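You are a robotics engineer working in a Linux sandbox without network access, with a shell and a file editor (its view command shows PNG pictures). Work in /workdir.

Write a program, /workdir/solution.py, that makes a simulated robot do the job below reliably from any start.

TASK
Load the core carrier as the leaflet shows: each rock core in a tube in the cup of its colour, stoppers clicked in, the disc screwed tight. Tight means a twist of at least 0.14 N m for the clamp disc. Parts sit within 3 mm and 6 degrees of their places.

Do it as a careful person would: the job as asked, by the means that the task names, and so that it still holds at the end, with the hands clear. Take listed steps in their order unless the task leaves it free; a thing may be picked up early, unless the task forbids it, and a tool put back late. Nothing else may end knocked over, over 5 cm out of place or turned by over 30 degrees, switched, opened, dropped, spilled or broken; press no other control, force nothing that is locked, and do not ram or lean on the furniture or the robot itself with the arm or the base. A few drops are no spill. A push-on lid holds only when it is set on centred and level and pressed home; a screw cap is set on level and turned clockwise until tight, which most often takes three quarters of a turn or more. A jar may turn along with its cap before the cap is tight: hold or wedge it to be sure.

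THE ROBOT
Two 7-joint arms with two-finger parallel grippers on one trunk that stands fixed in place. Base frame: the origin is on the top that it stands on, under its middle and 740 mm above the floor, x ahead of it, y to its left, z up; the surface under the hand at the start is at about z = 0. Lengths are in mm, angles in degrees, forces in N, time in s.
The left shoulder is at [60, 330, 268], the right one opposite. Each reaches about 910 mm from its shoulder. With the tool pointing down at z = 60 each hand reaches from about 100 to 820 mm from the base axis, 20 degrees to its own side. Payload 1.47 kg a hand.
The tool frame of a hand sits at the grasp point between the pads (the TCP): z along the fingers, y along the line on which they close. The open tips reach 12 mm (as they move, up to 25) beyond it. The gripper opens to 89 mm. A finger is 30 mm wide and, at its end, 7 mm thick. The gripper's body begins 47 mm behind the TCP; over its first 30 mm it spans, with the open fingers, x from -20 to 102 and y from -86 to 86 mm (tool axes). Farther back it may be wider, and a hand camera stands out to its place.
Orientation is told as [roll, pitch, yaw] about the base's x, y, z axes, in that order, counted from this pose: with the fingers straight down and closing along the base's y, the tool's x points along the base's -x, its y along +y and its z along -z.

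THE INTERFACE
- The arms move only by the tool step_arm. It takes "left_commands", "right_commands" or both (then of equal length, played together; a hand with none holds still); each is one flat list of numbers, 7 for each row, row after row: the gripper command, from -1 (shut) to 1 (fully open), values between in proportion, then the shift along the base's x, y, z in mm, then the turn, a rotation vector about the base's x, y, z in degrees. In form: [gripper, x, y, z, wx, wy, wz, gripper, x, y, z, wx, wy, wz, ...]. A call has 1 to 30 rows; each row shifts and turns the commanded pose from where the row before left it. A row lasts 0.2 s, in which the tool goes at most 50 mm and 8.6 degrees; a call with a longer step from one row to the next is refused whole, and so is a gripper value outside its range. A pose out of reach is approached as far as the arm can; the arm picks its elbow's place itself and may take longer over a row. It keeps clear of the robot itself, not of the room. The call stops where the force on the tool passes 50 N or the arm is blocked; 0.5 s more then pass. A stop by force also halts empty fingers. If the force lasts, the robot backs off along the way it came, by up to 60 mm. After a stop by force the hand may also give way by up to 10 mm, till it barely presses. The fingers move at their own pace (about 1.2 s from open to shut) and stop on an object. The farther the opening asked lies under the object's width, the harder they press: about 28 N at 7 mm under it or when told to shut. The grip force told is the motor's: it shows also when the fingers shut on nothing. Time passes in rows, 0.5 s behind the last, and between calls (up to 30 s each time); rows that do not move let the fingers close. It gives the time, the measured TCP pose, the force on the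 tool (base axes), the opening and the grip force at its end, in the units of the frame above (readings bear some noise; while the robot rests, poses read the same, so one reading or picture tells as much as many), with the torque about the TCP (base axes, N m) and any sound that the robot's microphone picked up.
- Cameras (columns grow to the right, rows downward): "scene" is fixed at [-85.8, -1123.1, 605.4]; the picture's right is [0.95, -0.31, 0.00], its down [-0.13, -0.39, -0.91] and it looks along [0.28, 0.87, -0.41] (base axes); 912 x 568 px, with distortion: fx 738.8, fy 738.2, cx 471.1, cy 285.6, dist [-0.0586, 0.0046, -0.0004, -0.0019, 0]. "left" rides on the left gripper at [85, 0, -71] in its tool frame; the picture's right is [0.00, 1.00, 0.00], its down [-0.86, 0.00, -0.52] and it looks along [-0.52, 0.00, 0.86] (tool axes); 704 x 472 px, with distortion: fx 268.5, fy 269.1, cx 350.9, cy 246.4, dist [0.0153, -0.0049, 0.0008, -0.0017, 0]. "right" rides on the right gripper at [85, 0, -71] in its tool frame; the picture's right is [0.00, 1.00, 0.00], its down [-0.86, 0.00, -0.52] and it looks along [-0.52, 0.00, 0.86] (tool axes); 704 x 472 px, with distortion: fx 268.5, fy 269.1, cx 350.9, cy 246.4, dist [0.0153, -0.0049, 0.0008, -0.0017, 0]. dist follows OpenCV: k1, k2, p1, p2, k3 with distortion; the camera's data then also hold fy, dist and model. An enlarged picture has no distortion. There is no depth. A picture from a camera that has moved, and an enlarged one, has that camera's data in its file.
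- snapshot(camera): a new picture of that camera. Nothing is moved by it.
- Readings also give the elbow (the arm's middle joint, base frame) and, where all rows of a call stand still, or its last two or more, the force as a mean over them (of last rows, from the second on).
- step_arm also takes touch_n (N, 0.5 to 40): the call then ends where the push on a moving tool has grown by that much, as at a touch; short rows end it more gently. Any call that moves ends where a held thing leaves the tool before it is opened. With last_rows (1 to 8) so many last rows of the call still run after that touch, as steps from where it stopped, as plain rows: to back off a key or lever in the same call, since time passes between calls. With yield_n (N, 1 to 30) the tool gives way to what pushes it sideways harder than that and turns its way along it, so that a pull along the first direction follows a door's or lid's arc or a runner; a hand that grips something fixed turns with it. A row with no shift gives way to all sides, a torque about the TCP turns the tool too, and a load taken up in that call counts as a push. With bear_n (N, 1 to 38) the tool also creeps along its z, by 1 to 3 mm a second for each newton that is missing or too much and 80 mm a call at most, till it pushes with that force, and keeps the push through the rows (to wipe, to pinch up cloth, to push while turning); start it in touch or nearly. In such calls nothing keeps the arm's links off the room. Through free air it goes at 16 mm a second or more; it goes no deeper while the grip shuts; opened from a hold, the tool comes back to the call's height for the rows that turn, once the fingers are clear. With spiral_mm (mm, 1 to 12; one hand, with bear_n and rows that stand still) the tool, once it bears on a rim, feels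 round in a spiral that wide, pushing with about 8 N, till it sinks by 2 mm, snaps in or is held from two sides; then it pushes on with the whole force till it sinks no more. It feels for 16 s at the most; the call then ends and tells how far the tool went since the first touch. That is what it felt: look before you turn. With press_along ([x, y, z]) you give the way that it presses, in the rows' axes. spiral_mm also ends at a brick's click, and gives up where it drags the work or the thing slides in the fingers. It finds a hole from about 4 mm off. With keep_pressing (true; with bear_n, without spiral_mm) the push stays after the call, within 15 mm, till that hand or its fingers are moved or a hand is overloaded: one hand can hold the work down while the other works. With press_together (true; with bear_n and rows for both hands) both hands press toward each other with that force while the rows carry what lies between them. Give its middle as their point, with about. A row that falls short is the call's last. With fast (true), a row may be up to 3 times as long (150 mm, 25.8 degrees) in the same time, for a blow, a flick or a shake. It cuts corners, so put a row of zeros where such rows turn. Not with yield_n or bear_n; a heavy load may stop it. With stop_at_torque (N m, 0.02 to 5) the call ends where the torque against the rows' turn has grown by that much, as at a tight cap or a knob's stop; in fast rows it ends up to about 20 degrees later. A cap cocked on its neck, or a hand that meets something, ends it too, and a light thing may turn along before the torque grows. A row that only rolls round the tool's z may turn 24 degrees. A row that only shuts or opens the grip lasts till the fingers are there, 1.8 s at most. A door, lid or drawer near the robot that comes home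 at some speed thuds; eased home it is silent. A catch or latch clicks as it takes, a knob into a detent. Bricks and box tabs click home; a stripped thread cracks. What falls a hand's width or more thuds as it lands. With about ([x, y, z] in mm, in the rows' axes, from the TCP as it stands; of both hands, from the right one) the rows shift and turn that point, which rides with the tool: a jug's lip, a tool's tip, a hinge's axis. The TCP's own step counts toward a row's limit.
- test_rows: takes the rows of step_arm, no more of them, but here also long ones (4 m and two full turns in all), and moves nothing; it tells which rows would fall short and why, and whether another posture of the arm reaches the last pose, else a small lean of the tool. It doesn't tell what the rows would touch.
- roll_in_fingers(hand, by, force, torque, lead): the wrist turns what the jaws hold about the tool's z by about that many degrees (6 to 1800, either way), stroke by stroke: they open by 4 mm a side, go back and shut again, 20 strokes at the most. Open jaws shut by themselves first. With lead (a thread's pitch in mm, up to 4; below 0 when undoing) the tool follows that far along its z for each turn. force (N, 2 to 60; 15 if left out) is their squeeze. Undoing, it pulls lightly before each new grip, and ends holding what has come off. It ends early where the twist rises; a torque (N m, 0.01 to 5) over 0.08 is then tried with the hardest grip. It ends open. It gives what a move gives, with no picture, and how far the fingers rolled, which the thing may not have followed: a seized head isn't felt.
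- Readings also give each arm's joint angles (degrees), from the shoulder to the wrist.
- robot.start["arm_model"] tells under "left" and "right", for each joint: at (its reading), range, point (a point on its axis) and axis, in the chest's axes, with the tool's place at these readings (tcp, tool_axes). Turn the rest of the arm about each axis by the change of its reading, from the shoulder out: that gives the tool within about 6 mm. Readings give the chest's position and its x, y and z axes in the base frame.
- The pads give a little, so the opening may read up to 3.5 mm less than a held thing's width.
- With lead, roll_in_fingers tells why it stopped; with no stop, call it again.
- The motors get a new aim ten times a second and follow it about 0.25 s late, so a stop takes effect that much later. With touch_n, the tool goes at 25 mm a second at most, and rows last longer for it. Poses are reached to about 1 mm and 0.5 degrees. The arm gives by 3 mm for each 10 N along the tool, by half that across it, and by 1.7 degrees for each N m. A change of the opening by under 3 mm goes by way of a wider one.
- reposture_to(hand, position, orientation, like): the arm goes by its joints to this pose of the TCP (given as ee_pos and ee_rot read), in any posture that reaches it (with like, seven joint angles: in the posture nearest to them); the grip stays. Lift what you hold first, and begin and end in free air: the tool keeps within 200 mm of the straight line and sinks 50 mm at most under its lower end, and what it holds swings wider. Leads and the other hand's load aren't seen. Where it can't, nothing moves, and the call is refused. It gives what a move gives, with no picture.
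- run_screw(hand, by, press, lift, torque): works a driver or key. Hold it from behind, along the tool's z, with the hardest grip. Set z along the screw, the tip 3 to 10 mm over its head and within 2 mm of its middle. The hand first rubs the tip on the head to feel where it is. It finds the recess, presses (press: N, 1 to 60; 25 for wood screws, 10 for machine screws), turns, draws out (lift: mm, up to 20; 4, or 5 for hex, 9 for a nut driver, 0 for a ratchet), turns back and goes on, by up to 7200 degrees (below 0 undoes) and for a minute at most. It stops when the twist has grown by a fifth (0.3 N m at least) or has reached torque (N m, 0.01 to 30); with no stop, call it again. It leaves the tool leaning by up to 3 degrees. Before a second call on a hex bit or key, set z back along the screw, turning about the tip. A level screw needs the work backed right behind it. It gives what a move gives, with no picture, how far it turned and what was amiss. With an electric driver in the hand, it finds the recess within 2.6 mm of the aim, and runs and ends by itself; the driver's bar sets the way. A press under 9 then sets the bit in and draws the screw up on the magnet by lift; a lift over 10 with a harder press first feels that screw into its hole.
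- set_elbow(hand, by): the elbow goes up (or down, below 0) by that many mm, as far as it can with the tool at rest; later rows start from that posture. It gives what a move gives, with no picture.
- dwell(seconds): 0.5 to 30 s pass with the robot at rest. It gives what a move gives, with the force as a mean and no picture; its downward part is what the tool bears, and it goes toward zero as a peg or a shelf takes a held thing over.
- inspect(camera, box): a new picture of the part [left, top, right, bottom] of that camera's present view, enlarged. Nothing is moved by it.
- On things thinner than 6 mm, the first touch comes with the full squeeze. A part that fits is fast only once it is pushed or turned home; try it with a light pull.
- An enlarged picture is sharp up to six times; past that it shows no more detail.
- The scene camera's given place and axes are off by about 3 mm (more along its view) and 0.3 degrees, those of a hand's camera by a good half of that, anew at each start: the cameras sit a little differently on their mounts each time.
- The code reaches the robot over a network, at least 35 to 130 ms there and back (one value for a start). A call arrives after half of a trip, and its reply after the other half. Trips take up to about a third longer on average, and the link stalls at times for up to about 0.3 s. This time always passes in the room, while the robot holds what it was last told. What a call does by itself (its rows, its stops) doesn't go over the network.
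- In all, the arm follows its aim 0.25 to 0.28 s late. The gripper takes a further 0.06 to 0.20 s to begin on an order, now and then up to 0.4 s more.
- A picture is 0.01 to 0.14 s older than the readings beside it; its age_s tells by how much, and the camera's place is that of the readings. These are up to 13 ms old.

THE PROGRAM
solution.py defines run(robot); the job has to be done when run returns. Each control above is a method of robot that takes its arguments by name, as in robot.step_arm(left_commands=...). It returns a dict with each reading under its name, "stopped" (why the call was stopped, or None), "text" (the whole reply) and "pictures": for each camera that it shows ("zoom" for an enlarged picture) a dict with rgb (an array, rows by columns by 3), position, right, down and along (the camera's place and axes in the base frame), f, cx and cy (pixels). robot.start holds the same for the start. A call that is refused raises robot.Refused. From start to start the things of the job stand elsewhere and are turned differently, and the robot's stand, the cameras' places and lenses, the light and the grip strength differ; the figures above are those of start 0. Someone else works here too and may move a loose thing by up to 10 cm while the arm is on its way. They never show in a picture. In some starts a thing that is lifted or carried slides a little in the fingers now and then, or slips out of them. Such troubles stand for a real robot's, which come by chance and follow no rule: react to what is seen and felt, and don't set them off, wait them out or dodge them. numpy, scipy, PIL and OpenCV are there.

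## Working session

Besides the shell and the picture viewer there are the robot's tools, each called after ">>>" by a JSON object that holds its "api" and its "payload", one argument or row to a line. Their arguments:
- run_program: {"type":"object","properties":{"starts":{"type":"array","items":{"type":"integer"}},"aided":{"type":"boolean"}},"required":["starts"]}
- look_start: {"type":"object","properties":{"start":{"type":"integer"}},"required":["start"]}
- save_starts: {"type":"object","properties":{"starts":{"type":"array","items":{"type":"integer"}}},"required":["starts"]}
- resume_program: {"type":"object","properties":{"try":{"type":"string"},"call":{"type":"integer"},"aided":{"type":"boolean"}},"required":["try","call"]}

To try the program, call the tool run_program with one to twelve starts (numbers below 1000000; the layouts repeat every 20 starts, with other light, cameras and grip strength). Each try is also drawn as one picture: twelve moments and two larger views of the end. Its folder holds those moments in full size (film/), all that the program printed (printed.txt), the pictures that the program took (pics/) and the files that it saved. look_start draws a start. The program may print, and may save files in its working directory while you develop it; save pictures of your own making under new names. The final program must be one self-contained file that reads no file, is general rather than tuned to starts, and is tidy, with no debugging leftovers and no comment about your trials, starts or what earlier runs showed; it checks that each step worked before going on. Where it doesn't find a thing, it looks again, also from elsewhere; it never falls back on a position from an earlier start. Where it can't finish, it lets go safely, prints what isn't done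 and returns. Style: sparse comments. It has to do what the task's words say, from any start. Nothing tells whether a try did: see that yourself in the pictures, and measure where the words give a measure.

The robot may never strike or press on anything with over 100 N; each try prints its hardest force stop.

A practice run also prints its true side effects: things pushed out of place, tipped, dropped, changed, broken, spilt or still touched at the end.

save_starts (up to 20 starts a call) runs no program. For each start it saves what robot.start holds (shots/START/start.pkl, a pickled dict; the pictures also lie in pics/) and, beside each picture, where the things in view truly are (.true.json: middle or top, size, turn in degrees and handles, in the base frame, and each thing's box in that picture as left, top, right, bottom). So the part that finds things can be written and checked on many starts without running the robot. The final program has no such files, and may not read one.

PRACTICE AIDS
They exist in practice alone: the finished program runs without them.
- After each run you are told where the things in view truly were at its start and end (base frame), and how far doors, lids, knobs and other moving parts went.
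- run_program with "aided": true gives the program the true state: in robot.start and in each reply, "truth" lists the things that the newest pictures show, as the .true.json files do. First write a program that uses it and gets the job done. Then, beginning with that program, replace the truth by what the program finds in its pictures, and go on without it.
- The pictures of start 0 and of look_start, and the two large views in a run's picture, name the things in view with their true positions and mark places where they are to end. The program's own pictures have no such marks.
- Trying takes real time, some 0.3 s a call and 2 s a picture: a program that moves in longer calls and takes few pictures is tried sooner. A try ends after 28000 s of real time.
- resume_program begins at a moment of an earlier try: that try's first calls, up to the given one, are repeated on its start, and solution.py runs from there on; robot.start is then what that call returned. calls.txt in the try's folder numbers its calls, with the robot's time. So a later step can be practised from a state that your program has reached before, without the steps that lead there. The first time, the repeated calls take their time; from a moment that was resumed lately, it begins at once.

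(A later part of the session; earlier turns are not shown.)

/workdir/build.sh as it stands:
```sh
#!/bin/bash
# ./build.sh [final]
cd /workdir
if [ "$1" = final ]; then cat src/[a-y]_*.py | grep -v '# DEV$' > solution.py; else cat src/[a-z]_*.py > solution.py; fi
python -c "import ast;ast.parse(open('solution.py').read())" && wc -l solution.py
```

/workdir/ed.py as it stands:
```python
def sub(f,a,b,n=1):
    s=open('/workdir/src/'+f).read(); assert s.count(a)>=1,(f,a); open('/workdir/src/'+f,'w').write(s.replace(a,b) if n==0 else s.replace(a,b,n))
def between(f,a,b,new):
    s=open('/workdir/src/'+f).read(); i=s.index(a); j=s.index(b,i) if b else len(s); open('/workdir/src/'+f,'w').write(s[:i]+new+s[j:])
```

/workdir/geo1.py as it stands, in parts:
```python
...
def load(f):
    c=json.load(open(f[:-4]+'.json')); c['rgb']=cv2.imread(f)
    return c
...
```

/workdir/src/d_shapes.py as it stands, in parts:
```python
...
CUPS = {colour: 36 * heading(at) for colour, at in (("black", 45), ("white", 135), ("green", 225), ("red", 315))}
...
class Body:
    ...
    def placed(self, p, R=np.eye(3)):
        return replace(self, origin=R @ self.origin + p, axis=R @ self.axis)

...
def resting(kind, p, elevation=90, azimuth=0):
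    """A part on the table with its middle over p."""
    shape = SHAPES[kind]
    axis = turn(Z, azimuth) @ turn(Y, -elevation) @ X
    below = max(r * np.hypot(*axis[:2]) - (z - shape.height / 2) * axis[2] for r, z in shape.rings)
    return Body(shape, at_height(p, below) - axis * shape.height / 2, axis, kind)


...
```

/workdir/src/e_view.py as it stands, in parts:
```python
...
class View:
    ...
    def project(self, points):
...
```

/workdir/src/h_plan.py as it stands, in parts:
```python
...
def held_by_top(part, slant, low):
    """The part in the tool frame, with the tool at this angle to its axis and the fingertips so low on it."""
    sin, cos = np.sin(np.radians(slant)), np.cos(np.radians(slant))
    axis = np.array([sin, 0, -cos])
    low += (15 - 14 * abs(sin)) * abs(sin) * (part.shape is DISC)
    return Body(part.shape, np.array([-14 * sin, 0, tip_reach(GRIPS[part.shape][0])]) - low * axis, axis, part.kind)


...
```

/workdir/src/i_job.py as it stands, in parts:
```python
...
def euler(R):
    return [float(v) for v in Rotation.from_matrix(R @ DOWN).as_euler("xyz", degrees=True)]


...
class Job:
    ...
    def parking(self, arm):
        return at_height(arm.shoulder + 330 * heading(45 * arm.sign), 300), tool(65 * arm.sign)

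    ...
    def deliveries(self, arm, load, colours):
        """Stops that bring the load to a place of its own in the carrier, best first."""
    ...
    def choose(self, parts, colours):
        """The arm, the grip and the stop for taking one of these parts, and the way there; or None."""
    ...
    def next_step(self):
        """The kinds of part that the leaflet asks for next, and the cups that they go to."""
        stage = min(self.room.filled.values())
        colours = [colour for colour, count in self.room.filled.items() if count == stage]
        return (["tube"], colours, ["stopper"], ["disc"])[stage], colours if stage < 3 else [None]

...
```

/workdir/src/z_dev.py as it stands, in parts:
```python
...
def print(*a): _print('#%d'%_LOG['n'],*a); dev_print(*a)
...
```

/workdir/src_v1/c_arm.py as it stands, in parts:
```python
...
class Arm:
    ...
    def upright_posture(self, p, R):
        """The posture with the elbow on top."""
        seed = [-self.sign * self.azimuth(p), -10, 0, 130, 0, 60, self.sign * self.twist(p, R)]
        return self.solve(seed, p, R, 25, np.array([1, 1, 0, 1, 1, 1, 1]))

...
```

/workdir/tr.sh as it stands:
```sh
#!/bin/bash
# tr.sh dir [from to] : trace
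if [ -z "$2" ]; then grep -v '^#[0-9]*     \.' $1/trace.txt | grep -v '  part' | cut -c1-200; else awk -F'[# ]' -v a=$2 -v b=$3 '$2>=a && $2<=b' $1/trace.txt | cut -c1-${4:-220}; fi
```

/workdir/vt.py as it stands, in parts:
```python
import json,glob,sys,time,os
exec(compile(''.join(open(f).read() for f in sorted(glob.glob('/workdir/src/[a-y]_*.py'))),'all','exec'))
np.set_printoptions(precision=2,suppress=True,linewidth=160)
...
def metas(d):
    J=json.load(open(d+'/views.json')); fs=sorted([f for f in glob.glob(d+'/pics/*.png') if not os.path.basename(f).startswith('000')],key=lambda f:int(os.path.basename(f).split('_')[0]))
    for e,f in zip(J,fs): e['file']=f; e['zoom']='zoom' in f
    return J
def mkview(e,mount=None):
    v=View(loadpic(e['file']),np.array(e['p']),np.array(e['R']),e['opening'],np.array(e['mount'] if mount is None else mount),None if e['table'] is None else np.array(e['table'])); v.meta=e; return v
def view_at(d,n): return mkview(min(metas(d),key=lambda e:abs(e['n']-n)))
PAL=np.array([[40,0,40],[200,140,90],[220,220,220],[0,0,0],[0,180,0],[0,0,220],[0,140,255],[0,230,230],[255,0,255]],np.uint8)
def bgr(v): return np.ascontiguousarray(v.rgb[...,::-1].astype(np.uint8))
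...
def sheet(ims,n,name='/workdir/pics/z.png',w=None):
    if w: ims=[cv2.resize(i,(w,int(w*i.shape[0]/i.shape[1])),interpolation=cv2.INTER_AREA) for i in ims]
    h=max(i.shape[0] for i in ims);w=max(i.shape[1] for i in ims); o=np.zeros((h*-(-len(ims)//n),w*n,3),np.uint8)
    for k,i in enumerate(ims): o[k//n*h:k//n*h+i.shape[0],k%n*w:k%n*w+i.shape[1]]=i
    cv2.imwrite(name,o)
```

>>> {"api": "run_program", "payload": {
  "starts": [65,66,67,68,69,70],
  "aided": true
}}

```text
start 65: the program crashed; ended at 102 s after 73 calls; force stops 0; side effects: none; picture: runs/013_start65/film.png
truly, at the start (base frame, mm): core tube middle [292.0, 62.0, 29.0], turned 131.0 degrees; red rock core middle [229.0, -319.0, 22.0], turned -179.0 degrees; core tube middle [383.0, 29.0, 29.0], turned -143.0 degrees; black rock core middle [279.0, -359.0, 22.0], turned 166.0 degrees; core tube middle [420.0, 304.0, 29.0], turned 167.0 degrees; white rock core middle [159.0, -24.0, 22.0], turned -147.0 degrees; core tube middle [310.0, 359.0, 29.0], turned -136.0 degrees; green rock core middle [222.0, 96.0, 22.0], turned 143.0 degrees; tube stopper middle [174.0, 293.0, 10.0], turned -54.0 degrees; tube stopper middle [374.0, 83.0, 10.0], turned 1.0 degrees; tube stopper middle [441.0, -91.0, 10.0], turned -130.0 degrees; tube stopper middle [426.0, 86.0, 10.0], turned 72.0 degrees; clamp disc middle [318.0, -219.0, 12.0], turned -113.0 degrees; core carrier leaflet middle [614.0, -50.0, 133.0], turned -90.0 degrees
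truly, at the end (base frame, mm): core tube middle [292.0, 62.0, 29.0], turned 131.0 degrees; red rock core middle [229.0, -319.0, 22.0], turned -179.0 degrees; core tube middle [383.0, 29.0, 29.0], turned -143.0 degrees; black rock core middle [279.0, -359.0, 22.0], turned 166.0 degrees; core tube middle [420.0, 304.0, 29.0], turned 167.0 degrees; white rock core middle [159.0, -24.0, 22.0], turned -147.0 degrees; core tube middle [310.0, 359.0, 29.0], turned -136.0 degrees; green rock core middle [222.0, 96.0, 22.0], turned 143.0 degrees; tube stopper middle [174.0, 293.0, 10.0], turned -54.0 degrees; tube stopper middle [374.0, 83.0, 10.0], turned 1.0 degrees; tube stopper middle [441.0, -91.0, 10.0], turned -130.0 degrees; tube stopper middle [426.0, 86.0, 10.0], turned 72.0 degrees; clamp disc middle [318.0, -219.0, 12.0], turned -113.0 degrees; core carrier leaflet middle [614.0, -50.0, 133.0], turned -90.0 degrees
Traceback (most recent call last):
  File "solution.py", line 1603, in run
    job.work()
    ~~~~~~~~^^
  File "solution.py", line 1590, in work
    self.advance()
    ~~~~~~~~~~~~^^
  File "solution.py", line 1570, in advance
    self.pick_up(kinds, colours)
    ~~~~~~~~~~~~^^^^^^^^^^^^^^^^
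  File "solution.py", line 1562, in pick_up
    choice = self.choose(parts, colours) or self.choose(near, [])
             ~~~~~~~~~~~^^^^^^^^^^^^^^^^
  File "solution.py", line 1369, in choose
    for load, cost in grips(part):
                      ~~~~~^^^^^^
  File "solution.py", line 1006, in grips
    ways += [(held_by_top(part, 0, shape.height - 5), 25)] * (part.origin[2] > 3)
            ~~~~~~~~~~~~~~~~~~~~~~~~~~~~~~~~~~~~~~~~~~~~~~~^~~~~~~~~~~~~~~~~~~~~~
TypeError: can't multiply sequence by non-int of type 'numpy.bool'

start 66: the program crashed; ended at 101 s after 73 calls; force stops 0; side effects: none; picture: runs/013_start66/film.png
truly, at the start (base frame, mm): core tube middle [355.0, 247.0, 29.0], turned -64.0 degrees; red rock core middle [333.0, -278.0, 22.0], turned 99.0 degrees; black rock core middle [344.0, -157.0, 22.0], turned 4.0 degrees; core tube middle [455.0, 151.0, 29.0], turned -51.0 degrees; white rock core middle [356.0, -47.0, 22.0], turned -177.0 degrees; core tube middle [464.0, 298.0, 29.0], turned -71.0 degrees; green rock core middle [404.0, -94.0, 22.0], turned -22.0 degrees; tube stopper middle [201.0, 88.0, 10.0], turned -132.0 degrees; tube stopper middle [382.0, 166.0, 10.0], turned -126.0 degrees; tube stopper middle [324.0, 128.0, 10.0], turned 66.0 degrees; tube stopper middle [405.0, 84.0, 10.0], turned 57.0 degrees; clamp disc middle [168.0, -134.0, 12.0], turned -162.0 degrees; core carrier leaflet middle [610.0, 64.0, 133.0], turned -88.0 degrees
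truly, at the end (base frame, mm): core tube middle [355.0, 247.0, 29.0], turned -64.0 degrees; red rock core middle [333.0, -278.0, 22.0], turned 99.0 degrees; core tube middle [118.0, 49.0, 29.0], turned -5.0 degrees; black rock core middle [344.0, -157.0, 22.0], turned 4.0 degrees; core tube middle [455.0, 151.0, 29.0], turned -51.0 degrees; white rock core middle [356.0, -47.0, 22.0], turned -177.0 degrees; core tube middle [464.0, 298.0, 29.0], turned -71.0 degrees; green rock core middle [404.0, -94.0, 22.0], turned -22.0 degrees; tube stopper middle [201.0, 88.0, 10.0], turned -132.0 degrees; tube stopper middle [382.0, 166.0, 10.0], turned -126.0 degrees; tube stopper middle [324.0, 128.0, 10.0], turned 66.0 degrees; tube stopper middle [405.0, 84.0, 10.0], turned 57.0 degrees; clamp disc middle [168.0, -134.0, 12.0], turned -162.0 degrees; core carrier leaflet middle [610.0, 64.0, 133.0], turned -88.0 degrees
Traceback (most recent call last):
  File "solution.py", line 1603, in run
    job.work()
    ~~~~~~~~^^
  File "solution.py", line 1590, in work
    self.advance()
    ~~~~~~~~~~~~^^
  File "solution.py", line 1570, in advance
    self.pick_up(kinds, colours)
    ~~~~~~~~~~~~^^^^^^^^^^^^^^^^
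  File "solution.py", line 1562, in pick_up
    choice = self.choose(parts, colours) or self.choose(near, [])
             ~~~~~~~~~~~^^^^^^^^^^^^^^^^
  File "solution.py", line 1369, in choose
    for load, cost in grips(part):
                      ~~~~~^^^^^^
  File "solution.py", line 1006, in grips
    ways += [(held_by_top(part, 0, shape.height - 5), 25)] * (part.origin[2] > 3)
            ~~~~~~~~~~~~~~~~~~~~~~~~~~~~~~~~~~~~~~~~~~~~~~~^~~~~~~~~~~~~~~~~~~~~~
TypeError: can't multiply sequence by non-int of type 'numpy.bool'

start 67: the program crashed; ended at 104 s after 73 calls; force stops 0; side effects: none; picture: runs/013_start67/film.png
truly, at the start (base frame, mm): core tube middle [353.0, 171.0, 29.0], turned 84.0 degrees; red rock core middle [54.0, -144.0, 22.0], turned -60.0 degrees; core tube middle [337.0, 90.0, 29.0], turned 85.0 degrees; black rock core middle [259.0, -139.0, 22.0], turned -29.0 degrees; core tube middle [182.0, 332.0, 29.0], turned 74.0 degrees; white rock core middle [155.0, 78.0, 22.0], turned -155.0 degrees; core tube middle [385.0, 248.0, 29.0], turned -22.0 degrees; green rock core middle [153.0, -154.0, 22.0], turned 156.0 degrees; tube stopper middle [307.0, 415.0, 10.0], turned -123.0 degrees; tube stopper middle [262.0, 214.0, 10.0], turned 170.0 degrees; tube stopper middle [212.0, 94.0, 10.0], turned -107.0 degrees; tube stopper middle [149.0, -77.0, 10.0], turned 75.0 degrees; clamp disc middle [233.0, -307.0, 12.0], turned -162.0 degrees; core carrier leaflet middle [540.0, -36.0, 133.0], turned -92.0 degrees
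truly, at the end (base frame, mm): core tube middle [353.0, 171.0, 29.0], turned 84.0 degrees; red rock core middle [54.0, -144.0, 22.0], turned -60.0 degrees; core tube middle [337.0, 90.0, 29.0], turned 85.0 degrees; black rock core middle [259.0, -139.0, 22.0], turned -29.0 degrees; core tube middle [182.0, 332.0, 29.0], turned 74.0 degrees; white rock core middle [155.0, 78.0, 22.0], turned -155.0 degrees; core tube middle [385.0, 248.0, 29.0], turned -22.0 degrees; green rock core middle [153.0, -154.0, 22.0], turned 156.0 degrees; tube stopper middle [307.0, 415.0, 10.0], turned -123.0 degrees; tube stopper middle [262.0, 214.0, 10.0], turned 170.0 degrees; tube stopper middle [212.0, 94.0, 10.0], turned -107.0 degrees; tube stopper middle [149.0, -77.0, 10.0], turned 75.0 degrees; clamp disc middle [233.0, -307.0, 12.0], turned -162.0 degrees; core carrier leaflet middle [540.0, -36.0, 133.0], turned -92.0 degrees
Traceback (most recent call last):
  File "solution.py", line 1603, in run
    job.work()
    ~~~~~~~~^^
  File "solution.py", line 1590, in work
    self.advance()
    ~~~~~~~~~~~~^^
  File "solution.py", line 1570, in advance
    self.pick_up(kinds, colours)
    ~~~~~~~~~~~~^^^^^^^^^^^^^^^^
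  File "solution.py", line 1562, in pick_up
    choice = self.choose(parts, colours) or self.choose(near, [])
             ~~~~~~~~~~~^^^^^^^^^^^^^^^^
  File "solution.py", line 1369, in choose
    for load, cost in grips(part):
                      ~~~~~^^^^^^
  File "solution.py", line 1006, in grips
    ways += [(held_by_top(part, 0, shape.height - 5), 25)] * (part.origin[2] > 3)
            ~~~~~~~~~~~~~~~~~~~~~~~~~~~~~~~~~~~~~~~~~~~~~~~^~~~~~~~~~~~~~~~~~~~~~
TypeError: can't multiply sequence by non-int of type 'numpy.bool'

start 68: the program crashed; ended at 108 s after 73 calls; force stops 0; side effects: none; picture: runs/013_start68/film.png
truly, at the start (base frame, mm): core tube middle [364.0, 15.0, 29.0], turned 166.0 degrees; core tube middle [298.0, -26.0, 29.0], turned -95.0 degrees; black rock core middle [438.0, -241.0, 22.0], turned -84.0 degrees; core tube middle [363.0, 177.0, 29.0], turned 90.0 degrees; white rock core middle [298.0, -337.0, 22.0], turned 39.0 degrees; core tube middle [454.0, -154.0, 29.0], turned 44.0 degrees; green rock core middle [207.0, -21.0, 22.0], turned -82.0 degrees; tube stopper middle [468.0, 141.0, 10.0], turned 108.0 degrees; tube stopper middle [401.0, -55.0, 10.0], turned -36.0 degrees; tube stopper middle [200.0, 39.0, 10.0], turned 147.0 degrees; tube stopper middle [250.0, 104.0, 10.0], turned 141.0 degrees; clamp disc middle [97.0, -116.0, 12.0], turned 46.0 degrees; core carrier leaflet middle [610.0, -124.0, 133.0], turned -93.0 degrees
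truly, at the end (base frame, mm): core tube middle [364.0, 15.0, 29.0], turned 166.0 degrees; core tube middle [298.0, -26.0, 29.0], turned -95.0 degrees; black rock core middle [438.0, -241.0, 22.0], turned -84.0 degrees; core tube middle [363.0, 177.0, 29.0], turned 90.0 degrees; white rock core middle [298.0, -337.0, 22.0], turned 39.0 degrees; core tube middle [454.0, -154.0, 29.0], turned 44.0 degrees; green rock core middle [207.0, -21.0, 22.0], turned -82.0 degrees; tube stopper middle [468.0, 141.0, 10.0], turned 108.0 degrees; tube stopper middle [401.0, -55.0, 10.0], turned -36.0 degrees; tube stopper middle [200.0, 39.0, 10.0], turned 147.0 degrees; tube stopper middle [250.0, 104.0, 10.0], turned 141.0 degrees; clamp disc middle [97.0, -116.0, 12.0], turned 46.0 degrees; core carrier leaflet middle [610.0, -124.0, 133.0], turned -93.0 degrees
Traceback (most recent call last):
  File "solution.py", line 1603, in run
    job.work()
    ~~~~~~~~^^
  File "solution.py", line 1590, in work
    self.advance()
    ~~~~~~~~~~~~^^
  File "solution.py", line 1570, in advance
    self.pick_up(kinds, colours)
    ~~~~~~~~~~~~^^^^^^^^^^^^^^^^
  File "solution.py", line 1562, in pick_up
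    choice = self.choose(parts, colours) or self.choose(near, [])
             ~~~~~~~~~~~^^^^^^^^^^^^^^^^
  File "solution.py", line 1369, in choose
    for load, cost in grips(part):
                      ~~~~~^^^^^^
  File "solution.py", line 1006, in grips
    ways += [(held_by_top(part, 0, shape.height - 5), 25)] * (part.origin[2] > 3)
            ~~~~~~~~~~~~~~~~~~~~~~~~~~~~~~~~~~~~~~~~~~~~~~~^~~~~~~~~~~~~~~~~~~~~~
TypeError: can't multiply sequence by non-int of type 'numpy.bool'

start 69: the program crashed; ended at 100 s after 73 calls; force stops 0; side effects: none; picture: runs/013_start69/film.png
truly, at the start (base frame, mm): core tube middle [403.0, 216.0, 29.0], turned 172.0 degrees; red rock core middle [459.0, 27.0, 22.0], turned 32.0 degrees; core tube middle [353.0, 99.0, 29.0], turned 113.0 degrees; black rock core middle [341.0, 168.0, 22.0], turned -66.0 degrees; white rock core middle [399.0, -207.0, 22.0], turned -21.0 degrees; core tube middle [302.0, -133.0, 29.0], turned 114.0 degrees; green rock core middle [285.0, -204.0, 22.0], turned -80.0 degrees; tube stopper middle [204.0, -1.0, 10.0], turned 36.0 degrees; tube stopper middle [254.0, 254.0, 10.0], turned 109.0 degrees; tube stopper middle [405.0, -1.0, 10.0], turned -10.0 degrees; tube stopper middle [416.0, -68.0, 10.0], turned 161.0 degrees; clamp disc middle [337.0, -319.0, 12.0], turned -168.0 degrees; core carrier leaflet middle [614.0, 62.0, 133.0], turned -88.0 degrees
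truly, at the end (base frame, mm): core tube middle [403.0, 216.0, 29.0], turned 172.0 degrees; red rock core middle [459.0, 27.0, 22.0], turned 32.0 degrees; core tube middle [353.0, 99.0, 29.0], turned 113.0 degrees; black rock core middle [341.0, 168.0, 22.0], turned -66.0 degrees; core tube middle [185.0, 253.0, 29.0], turned -59.0 degrees; white rock core middle [399.0, -207.0, 22.0], turned -21.0 degrees; core tube middle [302.0, -133.0, 29.0], turned 114.0 degrees; green rock core middle [285.0, -204.0, 22.0], turned -80.0 degrees; tube stopper middle [204.0, -1.0, 10.0], turned 36.0 degrees; tube stopper middle [254.0, 254.0, 10.0], turned 109.0 degrees; tube stopper middle [405.0, -1.0, 10.0], turned -10.0 degrees; tube stopper middle [416.0, -68.0, 10.0], turned 161.0 degrees; clamp disc middle [337.0, -319.0, 12.0], turned -168.0 degrees; core carrier leaflet middle [614.0, 62.0, 133.0], turned -88.0 degrees
Traceback (most recent call last):
  File "solution.py", line 1603, in run
    job.work()
    ~~~~~~~~^^
  File "solution.py", line 1590, in work
    self.advance()
    ~~~~~~~~~~~~^^
  File "solution.py", line 1570, in advance
    self.pick_up(kinds, colours)
    ~~~~~~~~~~~~^^^^^^^^^^^^^^^^
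  File "solution.py", line 1562, in pick_up
    choice = self.choose(parts, colours) or self.choose(near, [])
             ~~~~~~~~~~~^^^^^^^^^^^^^^^^
  File "solution.py", line 1369, in choose
    for load, cost in grips(part):
                      ~~~~~^^^^^^
  File "solution.py", line 1006, in grips
    ways += [(held_by_top(part, 0, shape.height - 5), 25)] * (part.origin[2] > 3)
            ~~~~~~~~~~~~~~~~~~~~~~~~~~~~~~~~~~~~~~~~~~~~~~~^~~~~~~~~~~~~~~~~~~~~~
TypeError: can't multiply sequence by non-int of type 'numpy.bool'

start 70: the program crashed; ended at 105 s after 73 calls; force stops 0; side effects: none; picture: runs/013_start70/film.png
truly, at the start (base frame, mm): core tube middle [177.0, 273.0, 29.0], turned 142.0 degrees; red rock core middle [249.0, 159.0, 22.0], turned 167.0 degrees; core tube middle [198.0, 214.0, 29.0], turned -64.0 degrees; black rock core middle [299.0, 125.0, 22.0], turned 171.0 degrees; core tube middle [239.0, 437.0, 29.0], turned -117.0 degrees; white rock core middle [269.0, -75.0, 22.0], turned 32.0 degrees; core tube middle [195.0, -65.0, 29.0], turned 78.0 degrees; green rock core middle [429.0, -25.0, 22.0], turned -62.0 degrees; tube stopper middle [303.0, 297.0, 10.0], turned 103.0 degrees; tube stopper middle [301.0, 352.0, 10.0], turned 31.0 degrees; tube stopper middle [383.0, 48.0, 10.0], turned -72.0 degrees; tube stopper middle [340.0, 220.0, 10.0], turned -68.0 degrees; clamp disc middle [285.0, -292.0, 12.0], turned 10.0 degrees; core carrier leaflet middle [570.0, 57.0, 133.0], turned -91.0 degrees
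truly, at the end (base frame, mm): core tube middle [177.0, 273.0, 29.0], turned 142.0 degrees; red rock core middle [249.0, 159.0, 22.0], turned 167.0 degrees; core tube middle [198.0, 214.0, 29.0], turned -64.0 degrees; black rock core middle [299.0, 125.0, 22.0], turned 171.0 degrees; core tube middle [239.0, 437.0, 29.0], turned -117.0 degrees; white rock core middle [269.0, -75.0, 22.0], turned 32.0 degrees; core tube middle [195.0, -65.0, 29.0], turned 78.0 degrees; green rock core middle [429.0, -25.0, 22.0], turned -62.0 degrees; tube stopper middle [303.0, 297.0, 10.0], turned 103.0 degrees; tube stopper middle [301.0, 352.0, 10.0], turned 31.0 degrees; tube stopper middle [383.0, 48.0, 10.0], turned -72.0 degrees; tube stopper middle [340.0, 220.0, 10.0], turned -68.0 degrees; clamp disc middle [285.0, -292.0, 12.0], turned 10.0 degrees; core carrier leaflet middle [570.0, 57.0, 133.0], turned -91.0 degrees
Traceback (most recent call last):
  File "solution.py", line 1603, in run
    job.work()
    ~~~~~~~~^^
  File "solution.py", line 1590, in work
    self.advance()
    ~~~~~~~~~~~~^^
  File "solution.py", line 1570, in advance
    self.pick_up(kinds, colours)
    ~~~~~~~~~~~~^^^^^^^^^^^^^^^^
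  File "solution.py", line 1562, in pick_up
    choice = self.choose(parts, colours) or self.choose(near, [])
             ~~~~~~~~~~~^^^^^^^^^^^^^^^^
  File "solution.py", line 1369, in choose
    for load, cost in grips(part):
                      ~~~~~^^^^^^
  File "solution.py", line 1006, in grips
    ways += [(held_by_top(part, 0, shape.height - 5), 25)] * (part.origin[2] > 3)
            ~~~~~~~~~~~~~~~~~~~~~~~~~~~~~~~~~~~~~~~~~~~~~~~^~~~~~~~~~~~~~~~~~~~~~
TypeError: can't multiply sequence by non-int of type 'numpy.bool'
```

```bash
cd /workdir && python - <<'E'
from ed import *
sub('h_plan.py','''        ways += [(held_by_top(part, 0, shape.height - 5), 25)] * (part.origin[2] > 3)
''','''        ways.append((held_by_top(part, 0, shape.height - 5), 25))
''')
E
cat > mock.py <<'E'
from vt import *
import pickle
def dev_call(*a): pass
class Mock:
    class Refused(Exception): pass
    def __init__(s,n): s.start=pickle.load(open(f'/workdir/shots/{n}/start.pkl','rb'))
    def test_rows(s,**k): return {'text':''}
def mockjob(n=0,centre=(325,-50,0)):
    job=Job(Mock(n)); r=job.room; r.centre=np.array(centre,float); r.table=np.array([[-80,-600],[640,-600],[640,600],[-80,600]],np.float32); r.leaflet=(np.array([525.,-50,0]),0)
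    st=job.rig.state=dict(job.rig.state)
    for a in job.rig.arms:
        p,R=job.parking(a); st[a.side+'_ee_pos']=p; st[a.side+'_ee_rot']=euler(R); st[a.side+'_joint angles']=a.upright_posture(p,R)
    job.use=lambda arm:None
    return job
if __name__=='__main__':
    job=mockjob(); r=job.room
    for kind,el,az,p in [('tube',90,0,(300,150)),('tube',0,30,(300,150)),('tube',-90,0,(300,150)),('red',0,0,(325,19)),('tube',0,0,(325,23)),('stopper',0,0,(325,24)),('stopper',32,40,(300,150)),('stopper',-90,0,(300,150)),('disc',90,0,(300,-250)),('disc',70,0,(300,-250)),('disc',-90,0,(300,-250)),('red',0,90,(245,-50)),('red',0,0,(325,0))]:
        b=resting(kind,np.array([*p,0.]),el,az)
        if p==(325,0): b=b.placed(np.array([0,5,6]))
        r.parts=[b]; r.filled=dict.fromkeys(CUPS,{'tube':0,'stopper':2,'disc':3}.get(kind,1)); t=time.time()
        c=job.choose([b],job.next_step()[1])
        print(kind,el,az,p,round(time.time()-t,1),c and (c[0].side,c[1].origin,c[1].axis,'lean',round(np.degrees(np.arccos(-c[2].pose[1][2,2]))),c[2].opening,len(job.deliveries(c[0],c[1],job.next_step()[1]))))
E
sed -i "s/^exec(compile(''.join(open(f).read() for f in sorted(glob.glob('\/workdir\/src\/\[a-y\]_\*.py'))),'all','exec'))/exec(compile(''.join(open(f).read() for f in sorted(glob.glob('\/workdir\/src\/[a-y]_*.py'))).replace('dev_call(self, name, arguments, reply)','pass'),'all','exec'))/" vt.py; python mock.py; python -m pyflakes --version
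```

```text
tube 90 0 (300, 150) 0.6 ('left', array([-0.,  0., 61.]), array([ 0.,  0., -1.]), 'lean', 0, 43, 52)
tube 0 30 (300, 150) 0.4 ('left', array([20.16,  0.  , 43.54]), array([-0.71,  0.  , -0.71]), 'lean', 45, 43, 0)
tube -90 0 (300, 150) 1.6 ('right', array([27.85,  0.  , -6.5 ]), array([-0.82,  0.  ,  0.57]), 'lean', 55, 43, 0)
red 0 0 (325, 19) 0.1 None
tube 0 0 (325, 23) 0.3 ('left', array([-21.95,   0.  ,  31.32]), array([ 0.94,  0.  , -0.34]), 'lean', 20, 37, 0)
stopper 0 0 (325, 24) 0.1 None
stopper 32 40 (300, 150) 0.2 ('left', array([-5.94,  0.  , 31.41]), array([ 0.42,  0.  , -0.91]), 'lean', 33, 44, 0)
stopper -90 0 (300, 150) 1.6 ('left', array([-0.99,  0.  , 15.47]), array([-0.82,  0.  ,  0.57]), 'lean', 55, 44, 0)
disc 90 0 (300, -250) 0.3 ('right', array([-0.  ,  0.  , 31.69]), array([ 0.,  0., -1.]), 'lean', 0, 47, 23)
disc 70 0 (300, -250) 0.3 ('right', array([-0.  ,  0.  , 31.69]), array([ 0.,  0., -1.]), 'lean', 20, 47, 23)
disc -90 0 (300, -250) 0.0 None
red 0 90 (245, -50) 0.1 None
red 0 0 (325, 0) 0.1 None
python3.13: No module named pyflakes
```

```bash
cd /workdir && ./build.sh
```

```text
1673 solution.py
```

>>> {"api": "run_program", "payload": {
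  "starts": [65],
  "aided": true
}}

```text
start 65: the program ran to its end; ended at 264 s after 216 calls; force stops 0; side effects: none; picture: runs/014_start65/film.png
truly, at the start (base frame, mm): core tube middle [292.0, 62.0, 29.0], turned 131.0 degrees; red rock core middle [229.0, -319.0, 22.0], turned -179.0 degrees; core tube middle [383.0, 29.0, 29.0], turned -143.0 degrees; black rock core middle [279.0, -359.0, 22.0], turned 166.0 degrees; core tube middle [420.0, 304.0, 29.0], turned 167.0 degrees; white rock core middle [159.0, -24.0, 22.0], turned -147.0 degrees; core tube middle [310.0, 359.0, 29.0], turned -136.0 degrees; green rock core middle [222.0, 96.0, 22.0], turned 143.0 degrees; tube stopper middle [174.0, 293.0, 10.0], turned -54.0 degrees; tube stopper middle [374.0, 83.0, 10.0], turned 1.0 degrees; tube stopper middle [441.0, -91.0, 10.0], turned -130.0 degrees; tube stopper middle [426.0, 86.0, 10.0], turned 72.0 degrees; clamp disc middle [318.0, -219.0, 12.0], turned -113.0 degrees; core carrier leaflet middle [614.0, -50.0, 133.0], turned -90.0 degrees
truly, at the end (base frame, mm): core tube middle [351.0, -25.0, 35.0], turned 116.0 degrees; red rock core middle [229.0, -319.0, 22.0], turned -179.0 degrees; core tube middle [321.0, 46.0, 14.0], turned -66.0 degrees; black rock core middle [279.0, -359.0, 22.0], turned 166.0 degrees; core tube middle [420.0, 304.0, 29.0], turned 167.0 degrees; white rock core middle [159.0, -24.0, 22.0], turned -147.0 degrees; core tube middle [310.0, 359.0, 29.0], turned -136.0 degrees; green rock core middle [222.0, 96.0, 22.0], turned 143.0 degrees; tube stopper middle [174.0, 293.0, 10.0], turned -54.0 degrees; tube stopper middle [374.0, 83.0, 10.0], turned 1.0 degrees; tube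 stopper middle [441.0, -91.0, 10.0], turned -130.0 degrees; tube stopper middle [426.0, 86.0, 10.0], turned 72.0 degrees; clamp disc middle [318.0, -219.0, 12.0], turned -113.0 degrees; core carrier leaflet middle [614.0, -50.0, 133.0], turned -90.0 degrees
#94 TROUBLE DEV dropped tube 62 before
#137 PARTS {'tube': 1}
#155 CARRIER SEARCH ['tube']
#170 the left hand finds no way
#184 the right hand finds no way
#188 the right hand finds no way
#188 the right hand finds no way
#188 PARTS {'tube': 1}
#216 Not finished: dev abort
#216 END {'black': 1, 'white': 0, 'green': 0, 'red': 0} False 263.7 cpu 21
```

```bash
cd /workdir && ./tr.sh runs/014_start65 | grep -v option | sed -n 8,60p | cut -c1-170; python - <<'E'
from vt import *
J=metas('runs/014_start65'); print([(e['n'],e['zoom']) for e in J if e['n']>94])
ims=[]
for e in J:
    if 137<e['n']<=155 or e['n'] in (106,110,114,118):
        im=bgr(mkview(e)); cv2.putText(im,str(e['n']),(5,25),0,0.8,(255,255,255),2); ims.append(im)
ims=ims[-3:]+[bgr(mkview(e)) for e in J if 94<e['n']<=137][2:5]
sheet(ims,3,w=620)
E
```

```text
#73 room [324.81 -50.16   0.  ] 0.03 (array([522.5, -50. ,   0. ]), np.float64(0.0))
#82 recognise tube [382.4  28.9  29. ] [('tube', 0, 0.76), ('tube', 180, 0.43), ('tube', 90, 0.21), ('tube', 90, 0.18), ('white', 0, 0.21), ('white', 90, 0.22), ('white',
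#82 hover tube [382.68  28.96   0.  ] 0.76 tube err [-0.25 -0.2   0.  ]
#88 down tube [382.62  28.76   0.  ] 0.78 tube err [-0.44 -0.1  -0.  ]
#94 TROUBLE DEV dropped tube 62 before
#137 room [324.81 -50.16   0.  ] 0.03 (array([522.5, -50. ,   0. ]), np.float64(0.0))
#137 PARTS {'tube': 1}
#155 CARRIER SEARCH ['tube']
#170 the left hand finds no way
#184 the right hand finds no way
#188 the right hand finds no way
#188 the right hand finds no way
#188 room [324.81 -50.16   0.  ] 0.03 (array([522.5, -50. ,   0. ]), np.float64(0.0))
#188 PARTS {'tube': 1}
#197 recognise tube [291.6  62.3  29. ] [('tube', 0, 0.75), ('tube', 90, 0.14), ('tube', 90, 0.16), ('white', 0, 0.23), ('white', 90, 0.17), ('white', 90, 0.14)]
#197 hover tube [291.71  62.58   0.  ] 0.75 tube err [-0.51 -0.05  0.  ]
#201 down tube [291.58  62.32   0.  ] 0.76 tube err [-0.79 -0.03  0.  ]
#209 held tube was 0.21 near [ 0.94  0.   -0.15] [-0.  0.  0.] 0.56 far [ 0.9   0.   -0.13] [-0.  0.  0.] 0.56
#212 inserted -0.40 [-1.7 -0.1  6.8]
#216 seated tube 0.72 core tube [ 0.75 -0.31  0.  ] 0
#216 Not finished: dev abort
#216 END {'black': 1, 'white': 0, 'green': 0, 'red': 0} False 263.70 cpu 21
[(101, False), (107, False), (111, False), (115, False), (125, False), (129, False), (133, False), (137, False), (143, True), (150, True), (155, True), (162, False), (166, False), (170, False), (174, False), (184, False), (188, False), (195, False), (197, True), (201, True), (204, True), (209, True), (216, True)]
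```

View /workdir/pics/z.png

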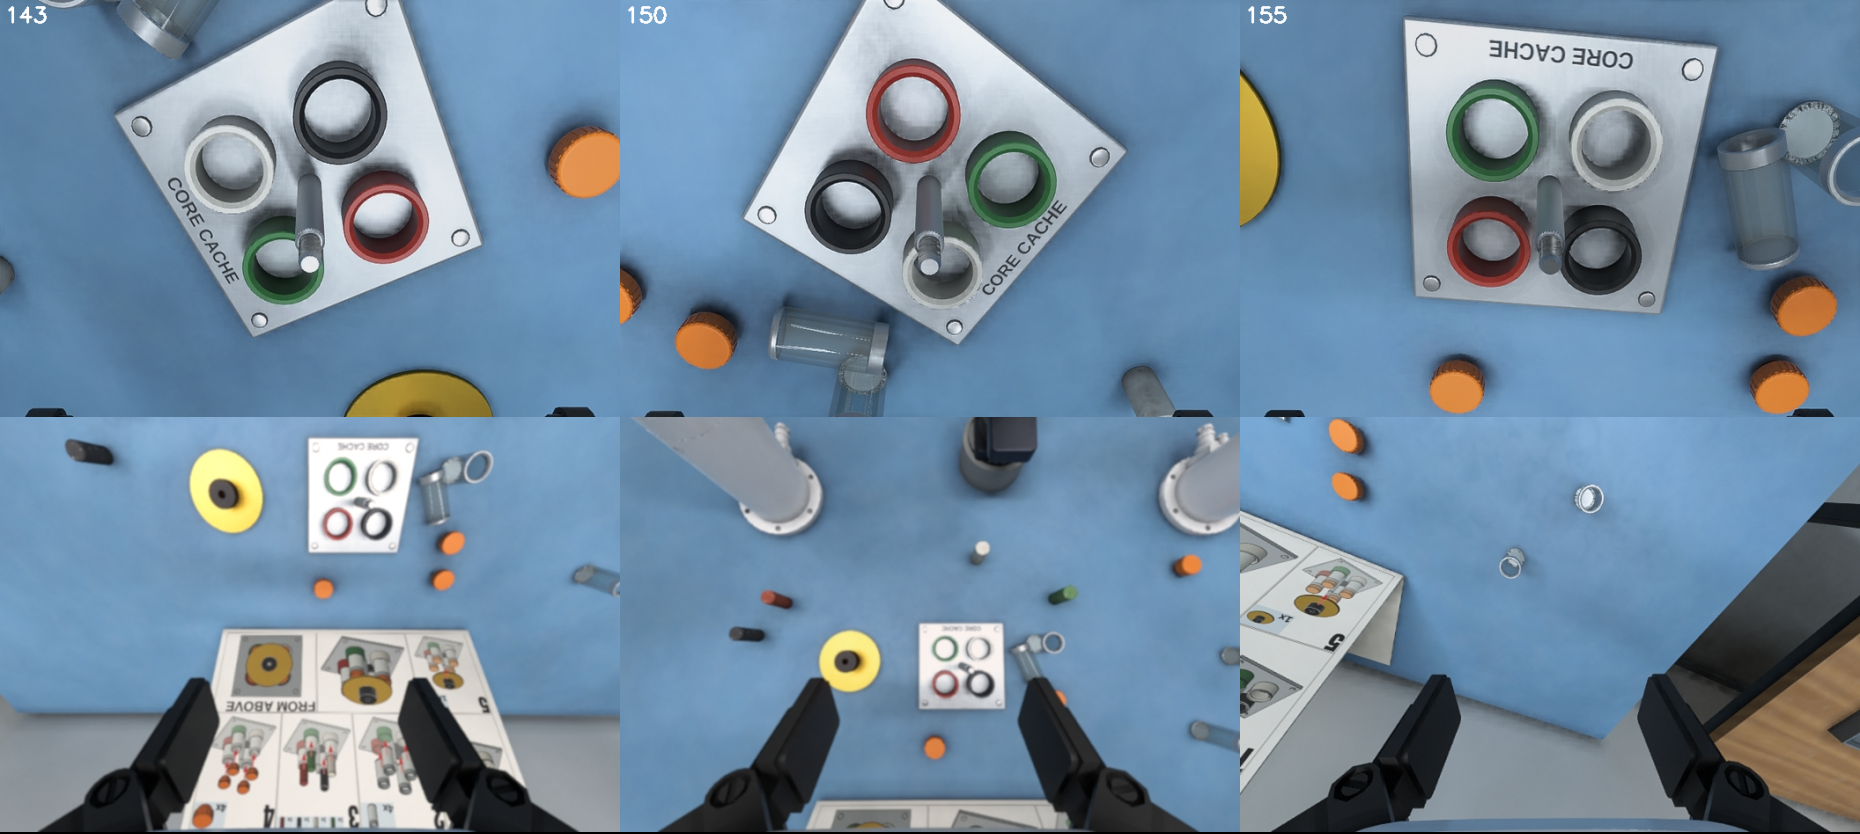

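```bash
cd /workdir && python - <<'E'
from vt import *
ims=[]
for d,n,p in [('014_start65',111,(321,46)),('014_start65',115,(321,46)),('014_start65',133,(321,46)),('014_start65',137,(321,46)),('012_start62',129,(332,55)),('012_start62',133,(332,55))]:
    v=view_at('runs/'+d,n); u=v.project(np.array([[*p,14.]]))[0].astype(int)
    L=cv2.GaussianBlur(np.log(v.rgb+25),(0,0),0.8); g=np.sqrt(sum((cv2.Sobel(L,cv2.CV_32F,*d_,scale=1/8)**2).mean(2) for d_ in((1,0),(0,1))))
    print(n,u,np.percentile(g[v.labels==1],[50,80,90]).round(4))
    crop=lambda im:cv2.resize(cv2.getRectSubPix(im,(130,100),(float(u[0]),float(u[1]))),None,fx=2.3,fy=2.3,interpolation=cv2.INTER_NEAREST)
    lab=v.labels.copy(); lab[(lab==1)&(g>0.02)]=8
    ims.append(np.vstack([crop(bgr(v)),crop(PAL[v.labels]),crop(PAL[lab])]))
sheet(ims,6)
E
```

```text
111 [494  93] [0.   0.   0.01]
115 [462 280] [0.   0.   0.01]
133 [293  89] [0.   0.01 0.01]
137 [307 280] [0.   0.01 0.01]
129 [303 101] [0.   0.01 0.01]
133 [317 288] [0.   0.01 0.01]
```

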